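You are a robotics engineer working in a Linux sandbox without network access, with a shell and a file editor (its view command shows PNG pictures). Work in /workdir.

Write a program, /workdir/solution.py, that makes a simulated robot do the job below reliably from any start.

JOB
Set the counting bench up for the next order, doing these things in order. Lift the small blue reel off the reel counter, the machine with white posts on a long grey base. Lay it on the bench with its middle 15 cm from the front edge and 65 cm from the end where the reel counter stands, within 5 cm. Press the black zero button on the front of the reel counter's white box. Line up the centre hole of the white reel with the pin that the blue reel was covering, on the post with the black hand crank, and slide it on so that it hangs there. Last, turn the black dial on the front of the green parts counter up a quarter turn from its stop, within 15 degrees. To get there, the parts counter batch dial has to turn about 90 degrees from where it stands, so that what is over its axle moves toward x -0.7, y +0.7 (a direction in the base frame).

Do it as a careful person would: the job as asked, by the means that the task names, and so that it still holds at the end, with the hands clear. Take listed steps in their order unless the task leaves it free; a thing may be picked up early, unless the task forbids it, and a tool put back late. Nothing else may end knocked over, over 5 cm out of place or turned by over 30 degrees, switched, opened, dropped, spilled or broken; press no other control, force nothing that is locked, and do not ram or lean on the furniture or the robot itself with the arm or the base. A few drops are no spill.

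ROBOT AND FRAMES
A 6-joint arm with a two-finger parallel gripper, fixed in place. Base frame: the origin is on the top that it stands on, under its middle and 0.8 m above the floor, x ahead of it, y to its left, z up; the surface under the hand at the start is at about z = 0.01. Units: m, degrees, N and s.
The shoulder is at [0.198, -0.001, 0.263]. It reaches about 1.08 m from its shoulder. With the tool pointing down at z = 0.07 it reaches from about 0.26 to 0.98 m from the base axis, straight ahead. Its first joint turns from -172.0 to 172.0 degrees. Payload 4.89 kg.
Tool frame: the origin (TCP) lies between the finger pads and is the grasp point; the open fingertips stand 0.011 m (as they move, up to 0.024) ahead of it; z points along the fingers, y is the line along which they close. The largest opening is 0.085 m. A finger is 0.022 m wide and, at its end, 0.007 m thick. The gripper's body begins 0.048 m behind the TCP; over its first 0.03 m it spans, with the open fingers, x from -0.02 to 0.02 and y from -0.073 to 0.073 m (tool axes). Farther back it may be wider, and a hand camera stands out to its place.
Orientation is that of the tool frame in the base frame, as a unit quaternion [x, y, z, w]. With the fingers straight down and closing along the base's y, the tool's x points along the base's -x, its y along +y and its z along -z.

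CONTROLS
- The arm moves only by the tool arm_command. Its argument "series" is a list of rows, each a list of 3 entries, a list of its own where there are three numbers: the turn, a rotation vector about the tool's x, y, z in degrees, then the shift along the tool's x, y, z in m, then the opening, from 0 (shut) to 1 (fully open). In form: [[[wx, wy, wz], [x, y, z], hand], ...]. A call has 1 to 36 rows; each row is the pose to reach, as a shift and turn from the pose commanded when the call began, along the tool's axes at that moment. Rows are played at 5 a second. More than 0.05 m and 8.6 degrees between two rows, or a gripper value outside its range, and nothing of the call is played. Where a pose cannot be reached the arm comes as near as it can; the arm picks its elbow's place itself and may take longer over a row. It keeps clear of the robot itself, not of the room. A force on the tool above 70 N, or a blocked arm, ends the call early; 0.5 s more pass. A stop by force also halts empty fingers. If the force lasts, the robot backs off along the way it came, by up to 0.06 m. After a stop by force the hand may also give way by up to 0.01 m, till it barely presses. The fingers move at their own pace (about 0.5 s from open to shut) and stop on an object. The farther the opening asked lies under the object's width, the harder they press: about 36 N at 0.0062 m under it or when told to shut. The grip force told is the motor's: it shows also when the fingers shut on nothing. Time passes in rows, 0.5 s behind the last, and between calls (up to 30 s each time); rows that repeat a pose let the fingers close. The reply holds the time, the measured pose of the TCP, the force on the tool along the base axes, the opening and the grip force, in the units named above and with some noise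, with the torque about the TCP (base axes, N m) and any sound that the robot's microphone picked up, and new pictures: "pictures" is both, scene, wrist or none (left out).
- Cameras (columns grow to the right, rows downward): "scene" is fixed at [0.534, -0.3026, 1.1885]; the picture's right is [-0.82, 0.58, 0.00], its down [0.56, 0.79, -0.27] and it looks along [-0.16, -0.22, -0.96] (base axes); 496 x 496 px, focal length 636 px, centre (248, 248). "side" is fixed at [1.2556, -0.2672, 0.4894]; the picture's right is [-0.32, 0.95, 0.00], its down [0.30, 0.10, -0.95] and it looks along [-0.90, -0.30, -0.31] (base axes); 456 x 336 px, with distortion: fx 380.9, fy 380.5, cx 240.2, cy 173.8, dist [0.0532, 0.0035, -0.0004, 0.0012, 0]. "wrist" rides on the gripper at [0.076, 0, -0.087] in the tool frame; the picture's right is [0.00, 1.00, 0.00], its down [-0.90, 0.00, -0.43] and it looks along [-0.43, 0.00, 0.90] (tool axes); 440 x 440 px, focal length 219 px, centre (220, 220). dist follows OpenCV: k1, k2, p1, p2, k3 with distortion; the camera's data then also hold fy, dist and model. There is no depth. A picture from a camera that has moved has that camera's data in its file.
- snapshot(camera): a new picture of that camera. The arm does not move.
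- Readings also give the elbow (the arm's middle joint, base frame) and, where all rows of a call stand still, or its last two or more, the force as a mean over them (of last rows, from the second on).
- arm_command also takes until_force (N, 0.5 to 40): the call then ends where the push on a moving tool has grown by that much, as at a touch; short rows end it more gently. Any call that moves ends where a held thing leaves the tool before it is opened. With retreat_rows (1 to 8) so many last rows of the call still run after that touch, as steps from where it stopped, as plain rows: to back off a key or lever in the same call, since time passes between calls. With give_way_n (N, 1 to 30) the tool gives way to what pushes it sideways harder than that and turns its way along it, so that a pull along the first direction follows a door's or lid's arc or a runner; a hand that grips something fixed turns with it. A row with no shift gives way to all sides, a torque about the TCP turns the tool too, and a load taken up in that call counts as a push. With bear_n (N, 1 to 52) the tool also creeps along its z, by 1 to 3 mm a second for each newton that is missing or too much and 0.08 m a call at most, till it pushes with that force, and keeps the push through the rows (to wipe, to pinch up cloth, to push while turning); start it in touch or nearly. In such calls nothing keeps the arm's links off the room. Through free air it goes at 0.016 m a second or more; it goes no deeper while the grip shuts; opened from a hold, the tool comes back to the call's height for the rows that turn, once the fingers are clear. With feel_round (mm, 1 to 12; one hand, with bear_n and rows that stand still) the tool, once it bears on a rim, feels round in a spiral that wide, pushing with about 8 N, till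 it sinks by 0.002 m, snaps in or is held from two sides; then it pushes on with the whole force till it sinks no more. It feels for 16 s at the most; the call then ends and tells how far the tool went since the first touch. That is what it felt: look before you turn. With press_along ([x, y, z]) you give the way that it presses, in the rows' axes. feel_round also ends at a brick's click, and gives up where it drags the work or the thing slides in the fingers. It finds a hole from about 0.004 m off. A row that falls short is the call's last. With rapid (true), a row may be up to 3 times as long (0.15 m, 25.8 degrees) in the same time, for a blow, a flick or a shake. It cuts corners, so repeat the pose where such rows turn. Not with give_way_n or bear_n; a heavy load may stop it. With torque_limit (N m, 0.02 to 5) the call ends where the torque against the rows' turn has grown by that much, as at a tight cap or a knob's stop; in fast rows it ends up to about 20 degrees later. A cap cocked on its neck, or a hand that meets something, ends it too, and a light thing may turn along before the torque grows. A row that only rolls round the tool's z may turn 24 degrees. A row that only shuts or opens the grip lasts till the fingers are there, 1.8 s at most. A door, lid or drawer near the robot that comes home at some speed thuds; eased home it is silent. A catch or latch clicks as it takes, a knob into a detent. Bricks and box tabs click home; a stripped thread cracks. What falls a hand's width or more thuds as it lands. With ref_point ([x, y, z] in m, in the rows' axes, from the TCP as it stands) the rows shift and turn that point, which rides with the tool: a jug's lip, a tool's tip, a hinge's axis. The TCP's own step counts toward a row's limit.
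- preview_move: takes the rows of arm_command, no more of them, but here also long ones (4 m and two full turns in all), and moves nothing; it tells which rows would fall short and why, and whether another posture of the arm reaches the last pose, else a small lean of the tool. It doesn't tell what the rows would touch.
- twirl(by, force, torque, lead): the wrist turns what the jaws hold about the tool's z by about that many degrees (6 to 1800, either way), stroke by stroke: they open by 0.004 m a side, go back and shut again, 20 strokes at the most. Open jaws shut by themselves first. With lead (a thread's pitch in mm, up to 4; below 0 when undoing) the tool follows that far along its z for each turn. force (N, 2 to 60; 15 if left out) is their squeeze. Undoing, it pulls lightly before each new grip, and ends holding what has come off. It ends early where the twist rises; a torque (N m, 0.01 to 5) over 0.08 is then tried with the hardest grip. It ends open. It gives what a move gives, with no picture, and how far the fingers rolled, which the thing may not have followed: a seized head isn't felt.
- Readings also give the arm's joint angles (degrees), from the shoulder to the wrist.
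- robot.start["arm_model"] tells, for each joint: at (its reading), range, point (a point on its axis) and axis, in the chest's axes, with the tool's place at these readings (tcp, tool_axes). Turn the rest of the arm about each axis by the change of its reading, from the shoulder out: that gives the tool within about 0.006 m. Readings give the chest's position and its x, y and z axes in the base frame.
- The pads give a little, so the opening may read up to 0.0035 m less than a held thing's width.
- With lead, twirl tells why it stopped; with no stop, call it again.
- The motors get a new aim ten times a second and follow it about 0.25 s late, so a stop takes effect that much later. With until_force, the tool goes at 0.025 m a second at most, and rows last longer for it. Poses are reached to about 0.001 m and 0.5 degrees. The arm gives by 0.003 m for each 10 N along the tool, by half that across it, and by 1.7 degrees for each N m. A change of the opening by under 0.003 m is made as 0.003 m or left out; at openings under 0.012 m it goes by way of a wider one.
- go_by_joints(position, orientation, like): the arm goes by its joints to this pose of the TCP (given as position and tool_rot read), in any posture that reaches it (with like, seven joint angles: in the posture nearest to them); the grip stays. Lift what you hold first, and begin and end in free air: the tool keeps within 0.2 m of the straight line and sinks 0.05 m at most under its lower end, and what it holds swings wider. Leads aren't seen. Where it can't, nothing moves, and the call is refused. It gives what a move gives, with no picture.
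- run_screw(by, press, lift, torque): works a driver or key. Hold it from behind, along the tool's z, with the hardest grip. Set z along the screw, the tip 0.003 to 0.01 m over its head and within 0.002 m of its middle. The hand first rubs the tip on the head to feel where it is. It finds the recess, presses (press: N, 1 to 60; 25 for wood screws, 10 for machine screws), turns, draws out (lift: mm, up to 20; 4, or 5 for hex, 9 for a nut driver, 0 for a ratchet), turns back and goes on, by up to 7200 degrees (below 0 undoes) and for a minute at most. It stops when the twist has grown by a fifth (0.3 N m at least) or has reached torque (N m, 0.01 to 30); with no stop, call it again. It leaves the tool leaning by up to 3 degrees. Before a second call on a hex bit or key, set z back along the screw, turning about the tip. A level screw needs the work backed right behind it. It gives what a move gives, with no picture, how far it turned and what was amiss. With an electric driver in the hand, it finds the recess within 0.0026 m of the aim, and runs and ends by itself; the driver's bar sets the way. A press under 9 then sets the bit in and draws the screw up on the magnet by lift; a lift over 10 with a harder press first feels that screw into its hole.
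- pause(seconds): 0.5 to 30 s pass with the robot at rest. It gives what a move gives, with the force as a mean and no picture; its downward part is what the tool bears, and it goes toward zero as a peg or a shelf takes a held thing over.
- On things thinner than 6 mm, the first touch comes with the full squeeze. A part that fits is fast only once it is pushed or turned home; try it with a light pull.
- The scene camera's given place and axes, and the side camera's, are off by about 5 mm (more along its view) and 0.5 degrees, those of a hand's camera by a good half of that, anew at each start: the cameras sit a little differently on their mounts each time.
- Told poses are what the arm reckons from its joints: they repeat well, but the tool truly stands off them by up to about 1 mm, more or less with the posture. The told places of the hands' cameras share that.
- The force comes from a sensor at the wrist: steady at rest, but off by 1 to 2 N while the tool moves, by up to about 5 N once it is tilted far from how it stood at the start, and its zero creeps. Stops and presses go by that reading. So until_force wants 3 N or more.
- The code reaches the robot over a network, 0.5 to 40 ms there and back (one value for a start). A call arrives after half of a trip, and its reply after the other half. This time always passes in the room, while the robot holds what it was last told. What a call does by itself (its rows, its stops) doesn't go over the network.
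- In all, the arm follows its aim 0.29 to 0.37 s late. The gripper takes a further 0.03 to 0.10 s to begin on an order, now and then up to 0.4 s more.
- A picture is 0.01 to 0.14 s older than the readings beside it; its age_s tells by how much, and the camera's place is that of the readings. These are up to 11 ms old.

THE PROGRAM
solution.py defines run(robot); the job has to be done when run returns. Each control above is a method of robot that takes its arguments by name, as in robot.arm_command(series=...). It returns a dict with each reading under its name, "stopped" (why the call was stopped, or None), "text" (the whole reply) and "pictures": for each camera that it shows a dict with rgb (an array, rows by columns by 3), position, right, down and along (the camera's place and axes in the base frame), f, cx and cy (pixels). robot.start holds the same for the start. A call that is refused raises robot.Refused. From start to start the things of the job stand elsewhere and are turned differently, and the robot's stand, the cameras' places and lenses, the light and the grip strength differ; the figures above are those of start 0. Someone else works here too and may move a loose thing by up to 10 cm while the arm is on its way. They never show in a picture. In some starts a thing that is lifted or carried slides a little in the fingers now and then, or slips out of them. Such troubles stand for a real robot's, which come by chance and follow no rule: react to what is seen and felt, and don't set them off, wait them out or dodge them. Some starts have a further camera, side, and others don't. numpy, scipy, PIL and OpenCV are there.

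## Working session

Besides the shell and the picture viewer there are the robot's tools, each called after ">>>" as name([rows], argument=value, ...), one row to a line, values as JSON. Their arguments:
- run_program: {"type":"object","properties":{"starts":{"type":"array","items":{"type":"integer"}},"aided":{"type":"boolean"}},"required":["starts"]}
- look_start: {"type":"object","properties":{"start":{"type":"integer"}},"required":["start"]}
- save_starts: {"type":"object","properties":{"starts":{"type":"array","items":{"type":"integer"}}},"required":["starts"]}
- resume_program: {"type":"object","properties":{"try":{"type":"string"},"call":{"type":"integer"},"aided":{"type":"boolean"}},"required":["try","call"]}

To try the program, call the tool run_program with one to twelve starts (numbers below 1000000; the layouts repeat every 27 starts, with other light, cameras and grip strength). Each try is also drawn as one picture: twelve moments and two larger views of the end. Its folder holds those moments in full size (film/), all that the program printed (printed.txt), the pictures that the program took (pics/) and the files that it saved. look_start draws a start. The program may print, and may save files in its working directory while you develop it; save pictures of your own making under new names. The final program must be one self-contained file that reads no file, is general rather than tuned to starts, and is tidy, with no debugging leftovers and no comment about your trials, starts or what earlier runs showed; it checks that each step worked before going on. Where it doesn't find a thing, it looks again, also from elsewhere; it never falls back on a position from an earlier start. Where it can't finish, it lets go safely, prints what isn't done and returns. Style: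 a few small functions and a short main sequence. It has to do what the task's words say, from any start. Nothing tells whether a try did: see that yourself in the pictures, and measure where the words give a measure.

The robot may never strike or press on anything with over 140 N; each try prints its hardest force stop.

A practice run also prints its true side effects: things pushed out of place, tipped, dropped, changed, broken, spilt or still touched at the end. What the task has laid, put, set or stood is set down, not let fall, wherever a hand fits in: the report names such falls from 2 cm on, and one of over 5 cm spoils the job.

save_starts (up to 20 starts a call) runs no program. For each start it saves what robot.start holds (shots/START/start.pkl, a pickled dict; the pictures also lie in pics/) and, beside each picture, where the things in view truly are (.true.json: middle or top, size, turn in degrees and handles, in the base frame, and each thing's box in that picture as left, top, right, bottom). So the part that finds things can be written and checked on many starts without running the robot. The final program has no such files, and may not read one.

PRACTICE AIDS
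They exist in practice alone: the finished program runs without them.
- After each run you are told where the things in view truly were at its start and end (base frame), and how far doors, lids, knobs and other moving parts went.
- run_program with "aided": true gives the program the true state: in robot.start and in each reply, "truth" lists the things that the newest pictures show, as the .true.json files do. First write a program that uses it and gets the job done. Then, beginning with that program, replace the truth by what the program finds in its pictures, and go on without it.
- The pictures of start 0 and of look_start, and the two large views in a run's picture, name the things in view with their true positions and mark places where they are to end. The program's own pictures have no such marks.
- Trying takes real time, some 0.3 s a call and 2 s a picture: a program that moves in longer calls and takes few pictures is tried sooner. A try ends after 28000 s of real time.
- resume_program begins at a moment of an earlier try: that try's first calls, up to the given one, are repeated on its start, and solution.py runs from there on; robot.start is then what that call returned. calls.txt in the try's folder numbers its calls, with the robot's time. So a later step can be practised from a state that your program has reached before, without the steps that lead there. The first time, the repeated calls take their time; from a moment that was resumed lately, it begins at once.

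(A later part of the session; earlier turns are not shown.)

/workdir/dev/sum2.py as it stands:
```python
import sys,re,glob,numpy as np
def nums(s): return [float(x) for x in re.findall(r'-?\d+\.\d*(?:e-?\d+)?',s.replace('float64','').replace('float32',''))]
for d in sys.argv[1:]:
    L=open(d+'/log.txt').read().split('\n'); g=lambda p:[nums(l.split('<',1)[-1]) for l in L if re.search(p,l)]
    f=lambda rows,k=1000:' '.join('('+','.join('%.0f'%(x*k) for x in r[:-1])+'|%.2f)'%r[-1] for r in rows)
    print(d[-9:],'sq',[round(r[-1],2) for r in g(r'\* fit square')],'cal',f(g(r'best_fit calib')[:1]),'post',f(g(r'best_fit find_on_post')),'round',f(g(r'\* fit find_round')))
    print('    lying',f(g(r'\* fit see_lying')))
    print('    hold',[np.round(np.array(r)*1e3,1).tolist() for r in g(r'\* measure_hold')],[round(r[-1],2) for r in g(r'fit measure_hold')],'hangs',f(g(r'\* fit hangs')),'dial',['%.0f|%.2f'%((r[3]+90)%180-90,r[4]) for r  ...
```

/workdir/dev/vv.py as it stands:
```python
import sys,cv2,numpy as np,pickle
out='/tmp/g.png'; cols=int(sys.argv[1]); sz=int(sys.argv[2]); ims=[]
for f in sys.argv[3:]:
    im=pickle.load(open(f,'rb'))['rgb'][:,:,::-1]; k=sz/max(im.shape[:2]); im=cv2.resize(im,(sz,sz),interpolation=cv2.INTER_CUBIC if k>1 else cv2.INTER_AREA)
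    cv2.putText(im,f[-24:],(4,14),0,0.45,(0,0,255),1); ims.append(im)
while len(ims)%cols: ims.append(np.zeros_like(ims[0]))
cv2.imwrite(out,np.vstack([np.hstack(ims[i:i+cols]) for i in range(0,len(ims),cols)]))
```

>>> run_program(starts=[108,109,110,111,112,113,114,115,116,117,118,119])

```text
start 108: the program ran to its end; ended at 157 s after 106 calls; force stops 0; side effects: none; picture: runs/017_start108/film.png
truly, at the start (base frame, m): small reel middle [0.34, -0.65, 0.244], turned -45.0 degrees; counting bench top [0.141, -0.283, 0.0], turned 135.0 degrees; reel counter zero button middle [0.515, -0.786, 0.07], slid to -0.0 (shut 0.0, open 0.004); small reel middle [0.668, -0.592, 0.009], turned 153.0 degrees; reel counter take-up spindle pin top [0.336, -0.654, 0.225], turned 135.0 degrees; parts counter batch dial middle [0.132, -0.356, 0.065], turned to -0.0 degrees (shut 0.0, open 140.0); parts counter start button middle [0.177, -0.46, 0.128], slid to -0.0 (shut 0.0, open 0.004); reel counter crank middle [0.292, -0.585, 0.087], turned to -0.0 degrees (shut 0.0, open 360.0); parts counter power switch middle [0.087, -0.309, 0.065], turned to -25.0 degrees (shut -25.0, open 25.0)
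truly, at the end (base frame, m): small reel middle [0.495, -0.423, 0.009], turned -46.0 degrees; counting bench top [0.141, -0.283, 0.0], turned 135.0 degrees; reel counter zero button middle [0.515, -0.786, 0.07], slid to -0.0 (shut 0.0, open 0.004); small reel middle [0.319, -0.671, 0.217], turned 135.0 degrees; reel counter take-up spindle pin top [0.336, -0.654, 0.225], turned 135.0 degrees; parts counter batch dial middle [0.132, -0.356, 0.065], turned to 94.0 degrees (shut 0.0, open 140.0); reel counter take-up spindle middle [0.315, -0.675, 0.22], turned to 0.0 degrees (shut 0.0, open 360.0); reel counter crank middle [0.292, -0.585, 0.087], turned to 0.0 degrees (shut 0.0, open 360.0); parts counter start button middle [0.177, -0.46, 0.128], slid to -0.0 (shut 0.0, open 0.004)
truly, parts that move: reel counter zero button slides from 0 (shut) to 4 (open) mm: -0 at the start, -0 to 4 on the way, -0 at the end; parts counter batch dial turns from 0 (shut) to 140 (open) degrees: -0 at the start, -0 to 94 on the way, 94 at the end; parts counter start button slides from 0 (shut) to 4 (open) mm: -0 at the start, -0 to -0 on the way, -0 at the end; reel counter crank turns from 0 (shut) to 360 (open) degrees: -0 at the start, -0 to -0 on the way, 0 at the end; parts counter power switch turns from -25 (shut) to 25 (open) degrees: -25 at the start, -25 to -25 on the way, -25 at the end; reel counter take-up spindle turns from 0 (shut) to 360 (open) degrees: 0 at the start, 0 to 0 on the way, 0 at the end; reel counter supply spindle turns from 0 (shut) to 360 (open) degrees: -0 at the start, -0 to -0 on the way, -0 at the end
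The bench is set up.

start 109: the program ran to its end; ended at 163 s after 106 calls; force stops 0; side effects: none; picture: runs/017_start109/film.png
truly, at the start (base frame, m): small reel middle [0.269, -0.65, 0.244], turned -45.0 degrees; counting bench top [0.071, -0.283, 0.0], turned 135.0 degrees; reel counter zero button middle [0.444, -0.786, 0.07], slid to -0.0 (shut 0.0, open 0.004); small reel middle [0.562, -0.592, 0.009], turned 127.0 degrees; reel counter take-up spindle pin top [0.266, -0.654, 0.225], turned 135.0 degrees; parts counter batch dial middle [0.061, -0.356, 0.065], turned to -0.0 degrees (shut 0.0, open 140.0); reel counter take-up spindle middle [0.244, -0.675, 0.22], turned to -0.0 degrees (shut 0.0, open 360.0); parts counter start button middle [0.106, -0.46, 0.128], slid to -0.0 (shut 0.0, open 0.004); reel counter crank middle [0.222, -0.585, 0.087], turned to -0.0 degrees (shut 0.0, open 360.0); parts counter power switch middle [0.016, -0.309, 0.065], turned to -25.0 degrees (shut -25.0, open 25.0)
truly, at the end (base frame, m): small reel middle [0.42, -0.417, 0.009], turned -46.0 degrees; counting bench top [0.071, -0.283, 0.0], turned 135.0 degrees; reel counter zero button middle [0.444, -0.786, 0.07], slid to -0.0 (shut 0.0, open 0.004); small reel middle [0.247, -0.67, 0.218], turned 135.0 degrees; reel counter take-up spindle pin top [0.266, -0.654, 0.225], turned 135.0 degrees; parts counter batch dial middle [0.061, -0.356, 0.065], turned to 93.4 degrees (shut 0.0, open 140.0); reel counter take-up spindle middle [0.244, -0.675, 0.22], turned to -0.0 degrees (shut 0.0, open 360.0); reel counter crank middle [0.222, -0.585, 0.087], turned to -0.0 degrees (shut 0.0, open 360.0); parts counter start button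 middle [0.106, -0.46, 0.128], slid to -0.0 (shut 0.0, open 0.004)
truly, parts that move: reel counter zero button slides from 0 (shut) to 4 (open) mm: -0 at the start, -0 to 4 on the way, -0 at the end; parts counter batch dial turns from 0 (shut) to 140 (open) degrees: -0 at the start, -0 to 93.4 on the way, 93.4 at the end; reel counter take-up spindle turns from 0 (shut) to 360 (open) degrees: -0 at the start, -0 to -0 on the way, -0 at the end; parts counter start button slides from 0 (shut) to 4 (open) mm: -0 at the start, -0 to -0 on the way, -0 at the end; reel counter crank turns from 0 (shut) to 360 (open) degrees: -0 at the start, -0 to -0 on the way, -0 at the end; parts counter power switch turns from -25 (shut) to 25 (open) degrees: -25 at the start, -25 to -25 on the way, -25 at the end; reel counter supply spindle turns from 0 (shut) to 360 (open) degrees: -0 at the start, -0 to -0 on the way, -0 at the end
The bench is set up.

start 110: the program ran to its end; ended at 163 s after 106 calls; force stops 0; side effects: none; picture: runs/017_start110/film.png
truly, at the start (base frame, m): small reel middle [0.269, -0.65, 0.244], turned -45.0 degrees; counting bench top [0.071, -0.283, 0.0], turned 135.0 degrees; reel counter zero button middle [0.444, -0.786, 0.07], slid to -0.0 (shut 0.0, open 0.004); small reel middle [0.523, -0.651, 0.009], turned -135.0 degrees; reel counter take-up spindle pin top [0.266, -0.654, 0.225], turned 135.0 degrees; parts counter batch dial middle [0.061, -0.356, 0.065], turned to -0.0 degrees (shut 0.0, open 140.0); parts counter start button middle [0.106, -0.46, 0.128], slid to -0.0 (shut 0.0, open 0.004); reel counter crank middle [0.222, -0.585, 0.087], turned to -0.0 degrees (shut 0.0, open 360.0)
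truly, at the end (base frame, m): small reel middle [0.427, -0.427, 0.009], turned -44.0 degrees; counting bench top [0.071, -0.283, 0.0], turned 135.0 degrees; reel counter zero button middle [0.444, -0.786, 0.07], slid to -0.0 (shut 0.0, open 0.004); small reel middle [0.247, -0.671, 0.218], turned 135.0 degrees; reel counter take-up spindle pin top [0.266, -0.654, 0.225], turned 135.0 degrees; parts counter batch dial middle [0.061, -0.356, 0.065], turned to 93.0 degrees (shut 0.0, open 140.0); reel counter take-up spindle middle [0.244, -0.675, 0.22], turned to -0.0 degrees (shut 0.0, open 360.0); reel counter crank middle [0.222, -0.585, 0.087], turned to -0.0 degrees (shut 0.0, open 360.0); parts counter start button middle [0.106, -0.46, 0.128], slid to -0.0 (shut 0.0, open 0.004)
truly, parts that move: reel counter zero button slides from 0 (shut) to 4 (open) mm: -0 at the start, -0 to 4 on the way, -0 at the end; parts counter batch dial turns from 0 (shut) to 140 (open) degrees: -0 at the start, -0 to 93 on the way, 93 at the end; parts counter start button slides from 0 (shut) to 4 (open) mm: -0 at the start, -0 to -0 on the way, -0 at the end; reel counter crank turns from 0 (shut) to 360 (open) degrees: -0 at the start, -0 to -0 on the way, -0 at the end; parts counter power switch turns from -25 (shut) to 25 (open) degrees: -25 at the start, -25 to -25 on the way, -25 at the end; reel counter take-up spindle turns from 0 (shut) to 360 (open) degrees: 0 at the start, 0 to 0 on the way, -0 at the end; reel counter supply spindle turns from 0 (shut) to 360 (open) degrees: -0 at the start, -0 to -0 on the way, -0 at the end
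The bench is set up.

start 111: the program ran to its end; ended at 166 s after 106 calls; force stops 0; side effects: none; picture: runs/017_start111/film.png
truly, at the start (base frame, m): small reel middle [0.305, -0.685, 0.244], turned -45.0 degrees; counting bench top [0.106, -0.318, 0.0], turned 135.0 degrees; reel counter zero button middle [0.48, -0.822, 0.07], slid to -0.0 (shut 0.0, open 0.004); small reel middle [0.622, -0.635, 0.009], turned 103.0 degrees; reel counter take-up spindle pin top [0.301, -0.689, 0.225], turned 135.0 degrees; parts counter batch dial middle [0.096, -0.391, 0.065], turned to -0.0 degrees (shut 0.0, open 140.0); parts counter start button middle [0.142, -0.495, 0.128], slid to -0.0 (shut 0.0, open 0.004); reel counter take-up spindle middle [0.28, -0.71, 0.22], turned to -0.0 degrees (shut 0.0, open 360.0); reel counter crank middle [0.257, -0.62, 0.087], turned to -0.0 degrees (shut 0.0, open 360.0); parts counter power switch middle [0.052, -0.344, 0.065], turned to -25.0 degrees (shut -25.0, open 25.0)
truly, at the end (base frame, m): small reel middle [0.452, -0.45, 0.009], turned -46.0 degrees; counting bench top [0.106, -0.318, 0.0], turned 135.0 degrees; reel counter zero button middle [0.48, -0.822, 0.07], slid to -0.0 (shut 0.0, open 0.004); small reel middle [0.284, -0.707, 0.218], turned 135.0 degrees; reel counter take-up spindle pin top [0.301, -0.689, 0.225], turned 135.0 degrees; parts counter batch dial middle [0.096, -0.391, 0.065], turned to 93.9 degrees (shut 0.0, open 140.0); reel counter take-up spindle middle [0.28, -0.71, 0.22], turned to 0.0 degrees (shut 0.0, open 360.0); reel counter crank middle [0.257, -0.62, 0.087], turned to 0.0 degrees (shut 0.0, open 360.0); parts counter start button middle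 [0.142, -0.495, 0.128], slid to -0.0 (shut 0.0, open 0.004)
truly, parts that move: reel counter zero button slides from 0 (shut) to 4 (open) mm: -0 at the start, -0 to 4 on the way, -0 at the end; parts counter batch dial turns from 0 (shut) to 140 (open) degrees: -0 at the start, -0 to 93.9 on the way, 93.9 at the end; parts counter start button slides from 0 (shut) to 4 (open) mm: -0 at the start, -0 to -0 on the way, -0 at the end; reel counter take-up spindle turns from 0 (shut) to 360 (open) degrees: -0 at the start, -0 to -0 on the way, 0 at the end; reel counter crank turns from 0 (shut) to 360 (open) degrees: -0 at the start, -0 to -0 on the way, 0 at the end; parts counter power switch turns from -25 (shut) to 25 (open) degrees: -25 at the start, -25 to -25 on the way, -25 at the end; reel counter supply spindle turns from 0 (shut) to 360 (open) degrees: -0 at the start, -0 to -0 on the way, -0 at the end
The bench is set up.

start 112: the program ran to its end; ended at 165 s after 106 calls; force stops 0; side effects: none; picture: runs/017_start112/film.png
truly, at the start (base frame, m): small reel middle [0.269, -0.65, 0.244], turned -45.0 degrees; counting bench top [0.071, -0.283, 0.0], turned 135.0 degrees; reel counter zero button middle [0.444, -0.786, 0.07], slid to -0.0 (shut 0.0, open 0.004); small reel middle [0.591, -0.578, 0.009], turned 97.0 degrees; reel counter take-up spindle pin top [0.266, -0.654, 0.225], turned 135.0 degrees; parts counter batch dial middle [0.061, -0.356, 0.065], turned to -0.0 degrees (shut 0.0, open 140.0); parts counter start button middle [0.106, -0.46, 0.128], slid to -0.0 (shut 0.0, open 0.004)
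truly, at the end (base frame, m): small reel middle [0.428, -0.427, 0.009], turned -46.0 degrees; counting bench top [0.071, -0.283, 0.0], turned 135.0 degrees; reel counter zero button middle [0.444, -0.786, 0.07], slid to -0.0 (shut 0.0, open 0.004); small reel middle [0.249, -0.672, 0.218], turned 136.0 degrees; reel counter take-up spindle pin top [0.266, -0.654, 0.225], turned 135.0 degrees; parts counter batch dial middle [0.061, -0.356, 0.065], turned to 93.2 degrees (shut 0.0, open 140.0); reel counter take-up spindle middle [0.244, -0.675, 0.22], turned to 0.0 degrees (shut 0.0, open 360.0); reel counter crank middle [0.222, -0.585, 0.087], turned to 0.0 degrees (shut 0.0, open 360.0); parts counter start button middle [0.106, -0.46, 0.128], slid to -0.0 (shut 0.0, open 0.004)
truly, parts that move: reel counter zero button slides from 0 (shut) to 4 (open) mm: -0 at the start, -0 to 4 on the way, -0 at the end; parts counter batch dial turns from 0 (shut) to 140 (open) degrees: -0 at the start, -0 to 93.2 on the way, 93.2 at the end; parts counter start button slides from 0 (shut) to 4 (open) mm: -0 at the start, -0 to -0 on the way, -0 at the end; reel counter crank turns from 0 (shut) to 360 (open) degrees: -0 at the start, -0 to -0 on the way, 0 at the end; reel counter take-up spindle turns from 0 (shut) to 360 (open) degrees: -0 at the start, -0 to -0 on the way, 0 at the end; parts counter power switch turns from -25 (shut) to 25 (open) degrees: -25 at the start, -25 to -25 on the way, -25 at the end; reel counter supply spindle turns from 0 (shut) to 360 (open) degrees: -0 at the start, -0 to -0 on the way, -0 at the end
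The bench is set up.

start 113: the program ran to its end; ended at 156 s after 105 calls; force stops 0; side effects: none; picture: runs/017_start113/film.png
truly, at the start (base frame, m): small reel middle [0.269, -0.65, 0.244], turned -45.0 degrees; counting bench top [0.071, -0.283, 0.0], turned 135.0 degrees; reel counter zero button middle [0.444, -0.786, 0.07], slid to -0.0 (shut 0.0, open 0.004); small reel middle [0.564, -0.591, 0.009], turned 145.0 degrees; reel counter take-up spindle pin top [0.266, -0.654, 0.225], turned 135.0 degrees; parts counter batch dial middle [0.061, -0.356, 0.065], turned to -0.0 degrees (shut 0.0, open 140.0); parts counter start button middle [0.106, -0.46, 0.128], slid to -0.0 (shut 0.0, open 0.004); reel counter crank middle [0.222, -0.585, 0.087], turned to -0.0 degrees (shut 0.0, open 360.0)
truly, at the end (base frame, m): small reel middle [0.428, -0.43, 0.009], turned -46.0 degrees; counting bench top [0.071, -0.283, 0.0], turned 135.0 degrees; reel counter zero button middle [0.444, -0.786, 0.07], slid to -0.0 (shut 0.0, open 0.004); small reel middle [0.248, -0.671, 0.218], turned 135.0 degrees; reel counter take-up spindle pin top [0.266, -0.654, 0.225], turned 135.0 degrees; parts counter batch dial middle [0.061, -0.356, 0.065], turned to 93.2 degrees (shut 0.0, open 140.0); reel counter take-up spindle middle [0.244, -0.675, 0.22], turned to -0.4 degrees (shut 0.0, open 360.0); reel counter crank middle [0.222, -0.585, 0.087], turned to -0.4 degrees (shut 0.0, open 360.0); parts counter start button middle [0.106, -0.46, 0.128], slid to -0.0 (shut 0.0, open 0.004)
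truly, parts that move: reel counter zero button slides from 0 (shut) to 4 (open) mm: -0 at the start, -0 to 4 on the way, -0 at the end; parts counter batch dial turns from 0 (shut) to 140 (open) degrees: -0 at the start, -0 to 93.2 on the way, 93.2 at the end; parts counter start button slides from 0 (shut) to 4 (open) mm: -0 at the start, -0 to -0 on the way, -0 at the end; reel counter crank turns from 0 (shut) to 360 (open) degrees: -0 at the start, -0.4 to -0 on the way, -0.4 at the end; parts counter power switch turns from -25 (shut) to 25 (open) degrees: -25 at the start, -25 to -25 on the way, -25 at the end; reel counter take-up spindle turns from 0 (shut) to 360 (open) degrees: 0 at the start, -0.4 to 0 on the way, -0.4 at the end; reel counter supply spindle turns from 0 (shut) to 360 (open) degrees: -0 at the start, -0 to -0 on the way, -0 at the end
The bench is set up.

start 114: the program ran to its end; ended at 155 s after 106 calls; force stops 0; side effects: none; picture: runs/017_start114/film.png
truly, at the start (base frame, m): small reel middle [0.269, -0.65, 0.244], turned -45.0 degrees; counting bench top [0.071, -0.283, 0.0], turned 135.0 degrees; reel counter zero button middle [0.444, -0.786, 0.07], slid to -0.0 (shut 0.0, open 0.004); small reel middle [0.59, -0.575, 0.009], turned -18.0 degrees; reel counter take-up spindle pin top [0.266, -0.654, 0.225], turned 135.0 degrees; parts counter batch dial middle [0.061, -0.356, 0.065], turned to -0.0 degrees (shut 0.0, open 140.0); parts counter start button middle [0.106, -0.46, 0.128], slid to -0.0 (shut 0.0, open 0.004); reel counter take-up spindle middle [0.244, -0.675, 0.22], turned to -0.0 degrees (shut 0.0, open 360.0); reel counter crank middle [0.222, -0.585, 0.087], turned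 to -0.0 degrees (shut 0.0, open 360.0); parts counter power switch middle [0.016, -0.309, 0.065], turned to -25.0 degrees (shut -25.0, open 25.0)
truly, at the end (base frame, m): small reel middle [0.427, -0.425, 0.009], turned -46.0 degrees; counting bench top [0.071, -0.283, 0.0], turned 135.0 degrees; reel counter zero button middle [0.444, -0.786, 0.07], slid to -0.0 (shut 0.0, open 0.004); small reel middle [0.248, -0.672, 0.217], turned -45.0 degrees; reel counter take-up spindle pin top [0.266, -0.654, 0.225], turned 135.0 degrees; parts counter batch dial middle [0.061, -0.356, 0.065], turned to 94.0 degrees (shut 0.0, open 140.0); reel counter take-up spindle middle [0.244, -0.675, 0.22], turned to -0.0 degrees (shut 0.0, open 360.0); reel counter crank middle [0.222, -0.585, 0.087], turned to -0.0 degrees (shut 0.0, open 360.0); parts counter start button middle [0.106, -0.46, 0.128], slid to -0.0 (shut 0.0, open 0.004)
truly, parts that move: reel counter zero button slides from 0 (shut) to 4 (open) mm: -0 at the start, -0 to 4 on the way, -0 at the end; parts counter batch dial turns from 0 (shut) to 140 (open) degrees: -0 at the start, -0 to 94 on the way, 94 at the end; parts counter start button slides from 0 (shut) to 4 (open) mm: -0 at the start, -0 to -0 on the way, -0 at the end; reel counter take-up spindle turns from 0 (shut) to 360 (open) degrees: -0 at the start, -0 to -0 on the way, -0 at the end; reel counter crank turns from 0 (shut) to 360 (open) degrees: -0 at the start, -0 to -0 on the way, -0 at the end; parts counter power switch turns from -25 (shut) to 25 (open) degrees: -25 at the start, -25 to -25 on the way, -25 at the end; reel counter supply spindle turns from 0 (shut) to 360 (open) degrees: -0 at the start, -0 to -0 on the way, -0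 at the end
The bench is set up.

start 115: the program ran to its end; ended at 162 s after 106 calls; force stops 0; side effects: none; picture: runs/017_start115/film.png
truly, at the start (base frame, m): small reel middle [0.305, -0.685, 0.244], turned -45.0 degrees; counting bench top [0.106, -0.318, 0.0], turned 135.0 degrees; reel counter zero button middle [0.48, -0.822, 0.07], slid to -0.0 (shut 0.0, open 0.004); small reel middle [0.632, -0.616, 0.009], turned 109.0 degrees; reel counter take-up spindle pin top [0.301, -0.689, 0.225], turned 135.0 degrees; parts counter batch dial middle [0.096, -0.391, 0.065], turned to -0.0 degrees (shut 0.0, open 140.0)
truly, at the end (base frame, m): small reel middle [0.458, -0.458, 0.009], turned -46.0 degrees; counting bench top [0.106, -0.318, 0.0], turned 135.0 degrees; reel counter zero button middle [0.48, -0.822, 0.07], slid to -0.0 (shut 0.0, open 0.004); small reel middle [0.283, -0.706, 0.218], turned 135.0 degrees; reel counter take-up spindle pin top [0.301, -0.689, 0.225], turned 135.0 degrees; parts counter batch dial middle [0.096, -0.391, 0.065], turned to 93.0 degrees (shut 0.0, open 140.0); reel counter take-up spindle middle [0.28, -0.71, 0.22], turned to 0.0 degrees (shut 0.0, open 360.0); reel counter crank middle [0.257, -0.62, 0.087], turned to 0.0 degrees (shut 0.0, open 360.0); parts counter start button middle [0.142, -0.495, 0.128], slid to -0.0 (shut 0.0, open 0.004)
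truly, parts that move: reel counter zero button slides from 0 (shut) to 4 (open) mm: -0 at the start, -0 to 4 on the way, -0 at the end; parts counter batch dial turns from 0 (shut) to 140 (open) degrees: -0 at the start, -0 to 93 on the way, 93 at the end; reel counter crank turns from 0 (shut) to 360 (open) degrees: -0 at the start, -0 to -0 on the way, 0 at the end; parts counter start button slides from 0 (shut) to 4 (open) mm: -0 at the start, -0 to -0 on the way, -0 at the end; reel counter take-up spindle turns from 0 (shut) to 360 (open) degrees: -0 at the start, -0 to -0 on the way, 0 at the end; parts counter power switch turns from -25 (shut) to 25 (open) degrees: -25 at the start, -25 to -25 on the way, -25 at the end; reel counter supply spindle turns from 0 (shut) to 360 (open) degrees: -0 at the start, -0 to -0 on the way, -0 at the end
The bench is set up.

start 116: the program ran to its end; ended at 171 s after 112 calls; force stops 0; side effects: none; picture: runs/017_start116/film.png
truly, at the start (base frame, m): small reel middle [0.7, -0.219, 0.244], turned 0.0 degrees; counting bench top [0.3, -0.1, 0.0], turned 180.0 degrees; reel counter zero button middle [0.92, -0.192, 0.07], slid to -0.0 (shut 0.0, open 0.004); small reel middle [0.862, 0.001, 0.009], turned 77.0 degrees; reel counter take-up spindle pin top [0.7, -0.225, 0.225], turned 180.0 degrees; parts counter batch dial middle [0.345, -0.159, 0.065], turned to -0.0 degrees (shut 0.0, open 140.0); parts counter power switch middle [0.28, -0.157, 0.065], turned to -25.0 degrees (shut -25.0, open 25.0)
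truly, at the end (base frame, m): small reel middle [0.656, 0.05, 0.009], turned -1.0 degrees; counting bench top [0.3, -0.1, 0.0], turned 180.0 degrees; reel counter zero button middle [0.92, -0.192, 0.07], slid to -0.0 (shut 0.0, open 0.004); small reel middle [0.699, -0.249, 0.218], turned 0.0 degrees; reel counter take-up spindle pin top [0.7, -0.225, 0.225], turned 180.0 degrees; parts counter batch dial middle [0.345, -0.159, 0.065], turned to 92.3 degrees (shut 0.0, open 140.0); reel counter take-up spindle middle [0.7, -0.255, 0.22], turned to 0.1 degrees (shut 0.0, open 360.0); reel counter crank middle [0.62, -0.207, 0.087], turned to 0.1 degrees (shut 0.0, open 360.0); parts counter start button middle [0.45, -0.2, 0.128], slid to -0.0 (shut 0.0, open 0.004)
truly, parts that move: reel counter zero button slides from 0 (shut) to 4 (open) mm: -0 at the start, -0 to 4 on the way, -0 at the end; parts counter batch dial turns from 0 (shut) to 140 (open) degrees: -0 at the start, -0 to 92.3 on the way, 92.3 at the end; parts counter power switch turns from -25 (shut) to 25 (open) degrees: -25 at the start, -25 to -25 on the way, -25 at the end; reel counter take-up spindle turns from 0 (shut) to 360 (open) degrees: -0 at the start, -0 to 0.1 on the way, 0.1 at the end; reel counter crank turns from 0 (shut) to 360 (open) degrees: -0 at the start, -0 to 0.1 on the way, 0.1 at the end; parts counter start button slides from 0 (shut) to 4 (open) mm: -0 at the start, -0 to -0 on the way, -0 at the end; reel counter supply spindle turns from 0 (shut) to 360 (open) degrees: -0 at the start, -0 to -0 on the way, -0 at the end
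The bench is set up.

start 117: the program ran to its end; ended at 6 s after 4 calls; force stops 0; side effects: none; picture: runs/017_start117/film.png
truly, at the start (base frame, m): small reel middle [0.305, -0.685, 0.244], turned -45.0 degrees; counting bench top [0.106, -0.318, 0.0], turned 135.0 degrees; reel counter zero button middle [0.48, -0.822, 0.07], slid to -0.0 (shut 0.0, open 0.004); small reel middle [0.581, -0.645, 0.009], turned 138.0 degrees; reel counter take-up spindle pin top [0.301, -0.689, 0.225], turned 135.0 degrees; parts counter batch dial middle [0.096, -0.391, 0.065], turned to -0.0 degrees (shut 0.0, open 140.0); parts counter start button middle [0.142, -0.495, 0.128], slid to -0.0 (shut 0.0, open 0.004); reel counter crank middle [0.257, -0.62, 0.087], turned to -0.0 degrees (shut 0.0, open 360.0)
truly, at the end (base frame, m): small reel middle [0.305, -0.685, 0.244], turned -45.0 degrees; counting bench top [0.106, -0.318, 0.0], turned 135.0 degrees; reel counter zero button middle [0.48, -0.822, 0.07], slid to -0.0 (shut 0.0, open 0.004); small reel middle [0.581, -0.645, 0.009], turned 138.0 degrees; reel counter take-up spindle pin top [0.301, -0.689, 0.225], turned 135.0 degrees; parts counter batch dial middle [0.096, -0.391, 0.065], turned to -0.0 degrees (shut 0.0, open 140.0)
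truly, parts that move: reel counter zero button slides from 0 (shut) to 4 (open) mm: -0 at the start, -0 to -0 on the way, -0 at the end; parts counter batch dial turns from 0 (shut) to 140 (open) degrees: -0 at the start, -0 to -0 on the way, -0 at the end; parts counter start button slides from 0 (shut) to 4 (open) mm: -0 at the start, -0 to -0 on the way, -0 at the end; reel counter crank turns from 0 (shut) to 360 (open) degrees: -0 at the start, -0 to -0 on the way, -0 at the end
Stopped: it found no way there; nothing moved. Not done: lay the blue reel on the bench; press the zero button; hang the white reel on the pin; turn the dial; check that the blue reel is still in place.

start 118: the program ran to its end; ended at 166 s after 106 calls; force stops 0; side effects: none; picture: runs/017_start118/film.png
truly, at the start (base frame, m): small reel middle [0.304, -0.686, 0.244], turned -45.0 degrees; counting bench top [0.106, -0.318, 0.0], turned 135.0 degrees; reel counter zero button middle [0.479, -0.822, 0.07], slid to -0.0 (shut 0.0, open 0.004); small reel middle [0.624, -0.62, 0.009], turned 111.0 degrees; reel counter take-up spindle pin top [0.301, -0.689, 0.225], turned 135.0 degrees; parts counter batch dial middle [0.096, -0.391, 0.065], turned to -0.0 degrees (shut 0.0, open 140.0); parts counter start button middle [0.141, -0.495, 0.128], slid to -0.0 (shut 0.0, open 0.004); parts counter power switch middle [0.052, -0.344, 0.065], turned to -25.0 degrees (shut -25.0, open 25.0); reel counter crank middle [0.257, -0.62, 0.087], turned to -0.0 degrees (shut 0.0, open 360.0)
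truly, at the end (base frame, m): small reel middle [0.459, -0.46, 0.009], turned -46.0 degrees; counting bench top [0.106, -0.318, 0.0], turned 135.0 degrees; reel counter zero button middle [0.479, -0.822, 0.07], slid to -0.0 (shut 0.0, open 0.004); small reel middle [0.283, -0.707, 0.218], turned 135.0 degrees; reel counter take-up spindle pin top [0.301, -0.689, 0.225], turned 135.0 degrees; parts counter batch dial middle [0.096, -0.391, 0.065], turned to 93.0 degrees (shut 0.0, open 140.0); reel counter take-up spindle middle [0.28, -0.71, 0.22], turned to -0.0 degrees (shut 0.0, open 360.0); reel counter crank middle [0.257, -0.62, 0.087], turned to -0.0 degrees (shut 0.0, open 360.0); parts counter start button middle [0.141, -0.495, 0.128], slid to -0.0 (shut 0.0, open 0.004)
truly, parts that move: reel counter zero button slides from 0 (shut) to 4 (open) mm: -0 at the start, -0 to 4 on the way, -0 at the end; parts counter batch dial turns from 0 (shut) to 140 (open) degrees: -0 at the start, -0 to 93 on the way, 93 at the end; parts counter start button slides from 0 (shut) to 4 (open) mm: -0 at the start, -0 to -0 on the way, -0 at the end; parts counter power switch turns from -25 (shut) to 25 (open) degrees: -25 at the start, -25 to -25 on the way, -25 at the end; reel counter crank turns from 0 (shut) to 360 (open) degrees: -0 at the start, -0 to -0 on the way, -0 at the end; reel counter take-up spindle turns from 0 (shut) to 360 (open) degrees: 0 at the start, 0 to 0 on the way, -0 at the end; reel counter supply spindle turns from 0 (shut) to 360 (open) degrees: -0 at the start, -0 to -0 on the way, -0 at the end
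The bench is set up.

start 119: the program ran to its end; ended at 161 s after 107 calls; force stops 0; side effects: none; picture: runs/017_start119/film.png
truly, at the start (base frame, m): small reel middle [0.269, -0.65, 0.244], turned -45.0 degrees; counting bench top [0.071, -0.283, 0.0], turned 135.0 degrees; reel counter zero button middle [0.444, -0.786, 0.07], slid to -0.0 (shut 0.0, open 0.004); small reel middle [0.596, -0.599, 0.009], turned -42.0 degrees; reel counter take-up spindle pin top [0.266, -0.654, 0.225], turned 135.0 degrees; parts counter batch dial middle [0.061, -0.356, 0.065], turned to -0.0 degrees (shut 0.0, open 140.0); reel counter take-up spindle middle [0.244, -0.675, 0.22], turned to -0.0 degrees (shut 0.0, open 360.0); parts counter start button middle [0.106, -0.46, 0.128], slid to -0.0 (shut 0.0, open 0.004); reel counter crank middle [0.222, -0.585, 0.087], turned to -0.0 degrees (shut 0.0, open 360.0)
truly, at the end (base frame, m): small reel middle [0.423, -0.42, 0.009], turned -46.0 degrees; counting bench top [0.071, -0.283, 0.0], turned 135.0 degrees; reel counter zero button middle [0.444, -0.786, 0.07], slid to -0.0 (shut 0.0, open 0.004); small reel middle [0.248, -0.671, 0.218], turned -45.0 degrees; reel counter take-up spindle pin top [0.266, -0.654, 0.225], turned 135.0 degrees; parts counter batch dial middle [0.061, -0.356, 0.065], turned to 93.9 degrees (shut 0.0, open 140.0); reel counter take-up spindle middle [0.244, -0.675, 0.22], turned to 0.0 degrees (shut 0.0, open 360.0); reel counter crank middle [0.222, -0.585, 0.087], turned to 0.0 degrees (shut 0.0, open 360.0); parts counter start button middle [0.106, -0.46, 0.128], slid to -0.0 (shut 0.0, open 0.004)
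truly, parts that move: reel counter zero button slides from 0 (shut) to 4 (open) mm: -0 at the start, -0 to 4 on the way, -0 at the end; parts counter batch dial turns from 0 (shut) to 140 (open) degrees: -0 at the start, -0 to 93.9 on the way, 93.9 at the end; reel counter take-up spindle turns from 0 (shut) to 360 (open) degrees: -0 at the start, -0 to -0 on the way, 0 at the end; parts counter start button slides from 0 (shut) to 4 (open) mm: -0 at the start, -0 to -0 on the way, -0 at the end; reel counter crank turns from 0 (shut) to 360 (open) degrees: -0 at the start, -0 to -0 on the way, 0 at the end; parts counter power switch turns from -25 (shut) to 25 (open) degrees: -25 at the start, -25 to -25 on the way, -25 at the end; reel counter supply spindle turns from 0 (shut) to 360 (open) degrees: -0 at the start, -0 to -0 on the way, -0 at the end
The bench is set up.
```

```bash
cd /workdir && cat runs/017_start117/log.txt; cat runs/017_start117/calls.txt; ls runs/017_start117; python3 dev/vv.py 2 500 runs/017_start117/v0*.pkl; python3 dev/sum2.py runs/017_start1{08,09,10,11,12,13,14,15,16,18,19} | cut -c1-260; grep -h "spot first_sight" runs/01[67]*/log.txt
```

```text
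   LOOK v01 first_sight<survey
   * spot first_sight<survey (array([ 0.3058, -0.6974,  0.25  ]), np.float32(0.79876137))
   2.2 let_go<run [0.2066 0.0808 0.501 ] F [-0.3  0.1 -0.4] o 0.0431 q -95 6 0 76 82 90 -95   
   6.0 let_go<run [0.2067 0.0808 0.5805] F [-0.5 -0.7  0. ] o 0.0431 q -95 9 0 60 69 90 -95   
1 0.0 s snapshot
2 2.2 s arm_command
3 6.0 s arm_command
calls.txt
film
film.png
log.txt
pics
printed.txt
solution.py
v01.pkl
_start108 sq [0.47, 0.47] cal (2,-2,-4|0.88) post (600,419,244,-20,-354|0.97) round (600,463,219|0.90) (380,390,70|0.81)
    lying (409,145|1.00) (671,39|0.86) (651,149|0.88) (409,145|1.00) (409,146|0.88) (438,38|0.87) (650,149|1.00)
    hold [[-55.5, -0.0, 47.1]] [0.49] hangs (600,448,218|0.80) dial ['-66|0.57', '21|0.58'] feel 0 heard []
_start109 sq [0.49, 0.46] cal (-0,-1,-3|0.89) post (590,420,242,-16,-353|0.97) round (591,464,217|0.86) (372,389,68|0.79)
    lying (427,172|1.00) (671,38|0.86) (650,148|0.88) (427,172|1.00) (426,172|0.89) (440,39|0.87) (651,148|1.00)
    hold [[-58.9, 0.0, 54.1]] [0.58] hangs (593,448,216|0.80) dial ['-66|0.58', '20|0.59'] feel 0 heard []
_start110 sq [0.49, 0.47] cal (3,-0,2|0.89) post (604,418,244,-5,-360|0.92) round (604,462,221|0.90) (386,386,72|0.80)
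    lying (423,240|1.00) (668,33|0.75) (651,149|0.73) (423,240|1.00) (424,240|0.72) (439,38|0.78) (650,149|1.00)
    hold [[-55.3, 0.0, 54.5]] [0.53] hangs (606,448,219|0.82) dial ['-67|0.60', '20|0.61'] feel 0 heard []
_start111 sq [0.47, 0.46] cal (-2,2,-1|0.88) post (589,420,243,-26,-348|0.97) round (589,464,219|0.88) (370,390,70|0.77)
    lying (402,158|1.00) (671,38|0.83) (651,149|0.83) (402,159|1.00) (401,160|0.90) (439,39|0.88) (652,149|1.00)
    hold [[-53.0, -0.0, 50.0]] [0.54] hangs (590,448,218|0.82) dial ['-66|0.59', '20|0.60'] feel 0 heard []
_start112 sq [0.47, 0.46] cal (2,1,2|0.88) post (604,419,244,-12,-364|0.95) round (605,462,220|0.86) (386,388,71|0.79)
    lying (428,141|1.00) (670,39|0.79) (650,148|0.75) (428,141|1.00) (429,141|0.78) (439,38|0.79) (650,149|1.00)
    hold [[-51.9, -0.0, 48.8]] [0.53] hangs (605,447,219|0.82) dial ['-66|0.59', '20|0.59'] feel 0 heard []
_start113 sq [0.47, 0.46] cal (3,1,-2|0.89) post (607,418,244,-6,-368|0.93) round (608,460,221|0.89) (388,388,70|0.78)
    lying (439,168|1.00) (670,39|0.86) (651,151|0.84) (439,168|1.00) (441,168|0.81) (440,40|0.87) (649,152|1.00)
    hold [[-50.7, -0.0, 49.6]] [0.53] hangs (609,447,219|0.74) dial ['-66|0.58', '20|0.59'] feel 0 heard []
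_start114 sq [0.5, 0.47] cal (3,-4,-3|0.90) post (601,419,244,-18,-366|0.93) round (602,463,220|0.90) (382,389,70|0.71)
    lying (428,139|1.00) (671,38|0.84) (650,149|0.88) (428,139|1.00) (428,140|0.84) (439,38|0.86) (649,149|1.00)
    hold [[-52.0, 0.0, 47.6]] [0.53] hangs (602,449,219|0.79) dial ['-66|0.57', '21|0.59'] feel 0 heard []
_start115 sq [0.48, 0.47] cal (0,2,1|0.90) post (597,418,244,-15,-358|0.94) round (598,461,220|0.89) (378,388,71|0.80)
    lying (416,138|1.00) (670,38|0.80) (650,149|0.79) (416,138|1.00) (416,138|0.80) (439,39|0.82) (650,149|1.00)
    hold [[-51.7, 0.0, 49.1]] [0.53] hangs (598,448,219|0.88) dial ['-67|0.62', '20|0.59'] feel 0 heard []
_start116 sq [0.47, 0.46] cal (2,-0,3|0.91) post (607,419,246,-11,-360|0.97) round (608,462,222|0.88) (388,388,74|0.80)
    lying (443,199|1.00) (670,39|0.68) (650,150|0.69) (442,199|0.99) (444,201|0.44) (443,199|1.00) (444,200|0.48) (440,39|0.48) (650,150|1.00)
    hold [[-54.2, -0.0, 54.6]] [0.53] hangs (608,449,219|0.78) dial ['-67|0.62', '20|0.60'] feel 0 heard []
_start118 sq [0.47, 0.47] cal (3,1,-0|0.89) post (598,419,243,-6,-361|0.93) round (599,461,220|0.91) (379,387,69|0.79)
    lying (420,146|1.00) (670,38|0.80) (651,150|0.80) (420,146|1.00) (420,144|0.79) (439,38|0.82) (651,150|1.00)
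    hold [[-51.9, -0.0, 47.0]] [0.53] hangs (600,447,218|0.82) dial ['-67|0.58', '20|0.58'] feel 0 heard []
_start119 sq [0.47, 0.46] cal (-5,1,3|0.90) post (594,420,244,-21,-357|0.97) round (595,464,219|0.88) (375,389,70|0.81)
    lying (401,152|1.00) (671,39|0.82) (649,149|0.82) (401,152|1.00) (400,152|0.88) (440,38|0.82) (650,148|1.00)
    hold [[-55.9, 0.0, 54.1]] [0.67] hangs (596,449,218|0.88) dial ['-66|0.58', '21|0.57'] feel 0 heard []
   * spot first_sight<survey (array([ 0.2969, -0.6796,  0.25  ]), np.float32(1.0))
   * spot first_sight<survey (array([ 0.3414, -0.644 ,  0.25  ]), np.float32(0.89888036))
   * spot first_sight<survey (array([ 0.2791, -0.6529,  0.25  ]), np.float32(1.0))
   * spot first_sight<survey (array([ 0.3325, -0.6529,  0.25  ]), np.float32(1.0))
   * spot first_sight<survey (array([ 0.3058, -0.6796,  0.25  ]), np.float32(1.0))
   * spot first_sight<survey (array([ 0.2969, -0.6974,  0.25  ]), np.float32(0.9658566))
   * spot first_sight<survey (array([ 0.2791, -0.644 ,  0.25  ]), np.float32(0.5078007))
   * spot first_sight<survey (array([ 0.2702, -0.6529,  0.25  ]), np.float32(0.9054189))
   * spot first_sight<survey (array([ 0.2702, -0.6618,  0.25  ]), np.float32(1.0))
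   * spot first_sight<survey (array([ 0.3414, -0.6529,  0.25  ]), np.float32(1.0))
   * spot first_sight<survey (array([ 0.2702, -0.644 ,  0.25  ]), np.float32(1.0))
   * spot first_sight<survey (array([ 0.2702, -0.644 ,  0.25  ]), np.float32(0.995942))
   * spot first_sight<survey (array([ 0.3058, -0.6885,  0.25  ]), np.float32(0.8971009))
   * spot first_sight<survey (array([ 0.2613, -0.6707,  0.25  ]), np.float32(0.95368767))
   * spot first_sight<survey (array([ 0.2702, -0.6529,  0.25  ]), np.float32(0.96330404))
   * spot first_sight<survey (array([ 0.2613, -0.644 ,  0.25  ]), np.float32(1.0))
   * spot first_sight<survey (array([ 0.2969, -0.6885,  0.25  ]), np.float32(0.9334661))
   * spot first_sight<survey (array([ 0.6885, -0.2168,  0.25  ]), np.float32(0.8891878))
   * spot first_sight<survey (array([ 0.3058, -0.6974,  0.25  ]), np.float32(0.79876137))
   * spot first_sight<survey (array([ 0.3058, -0.6796,  0.25  ]), np.float32(1.0))
   * spot first_sight<survey (array([ 0.2702, -0.6529,  0.25  ]), np.float32(0.5438559))
   * spot first_sight<survey (array([ 0.2702, -0.644 ,  0.25  ]), np.float32(0.677233))
```

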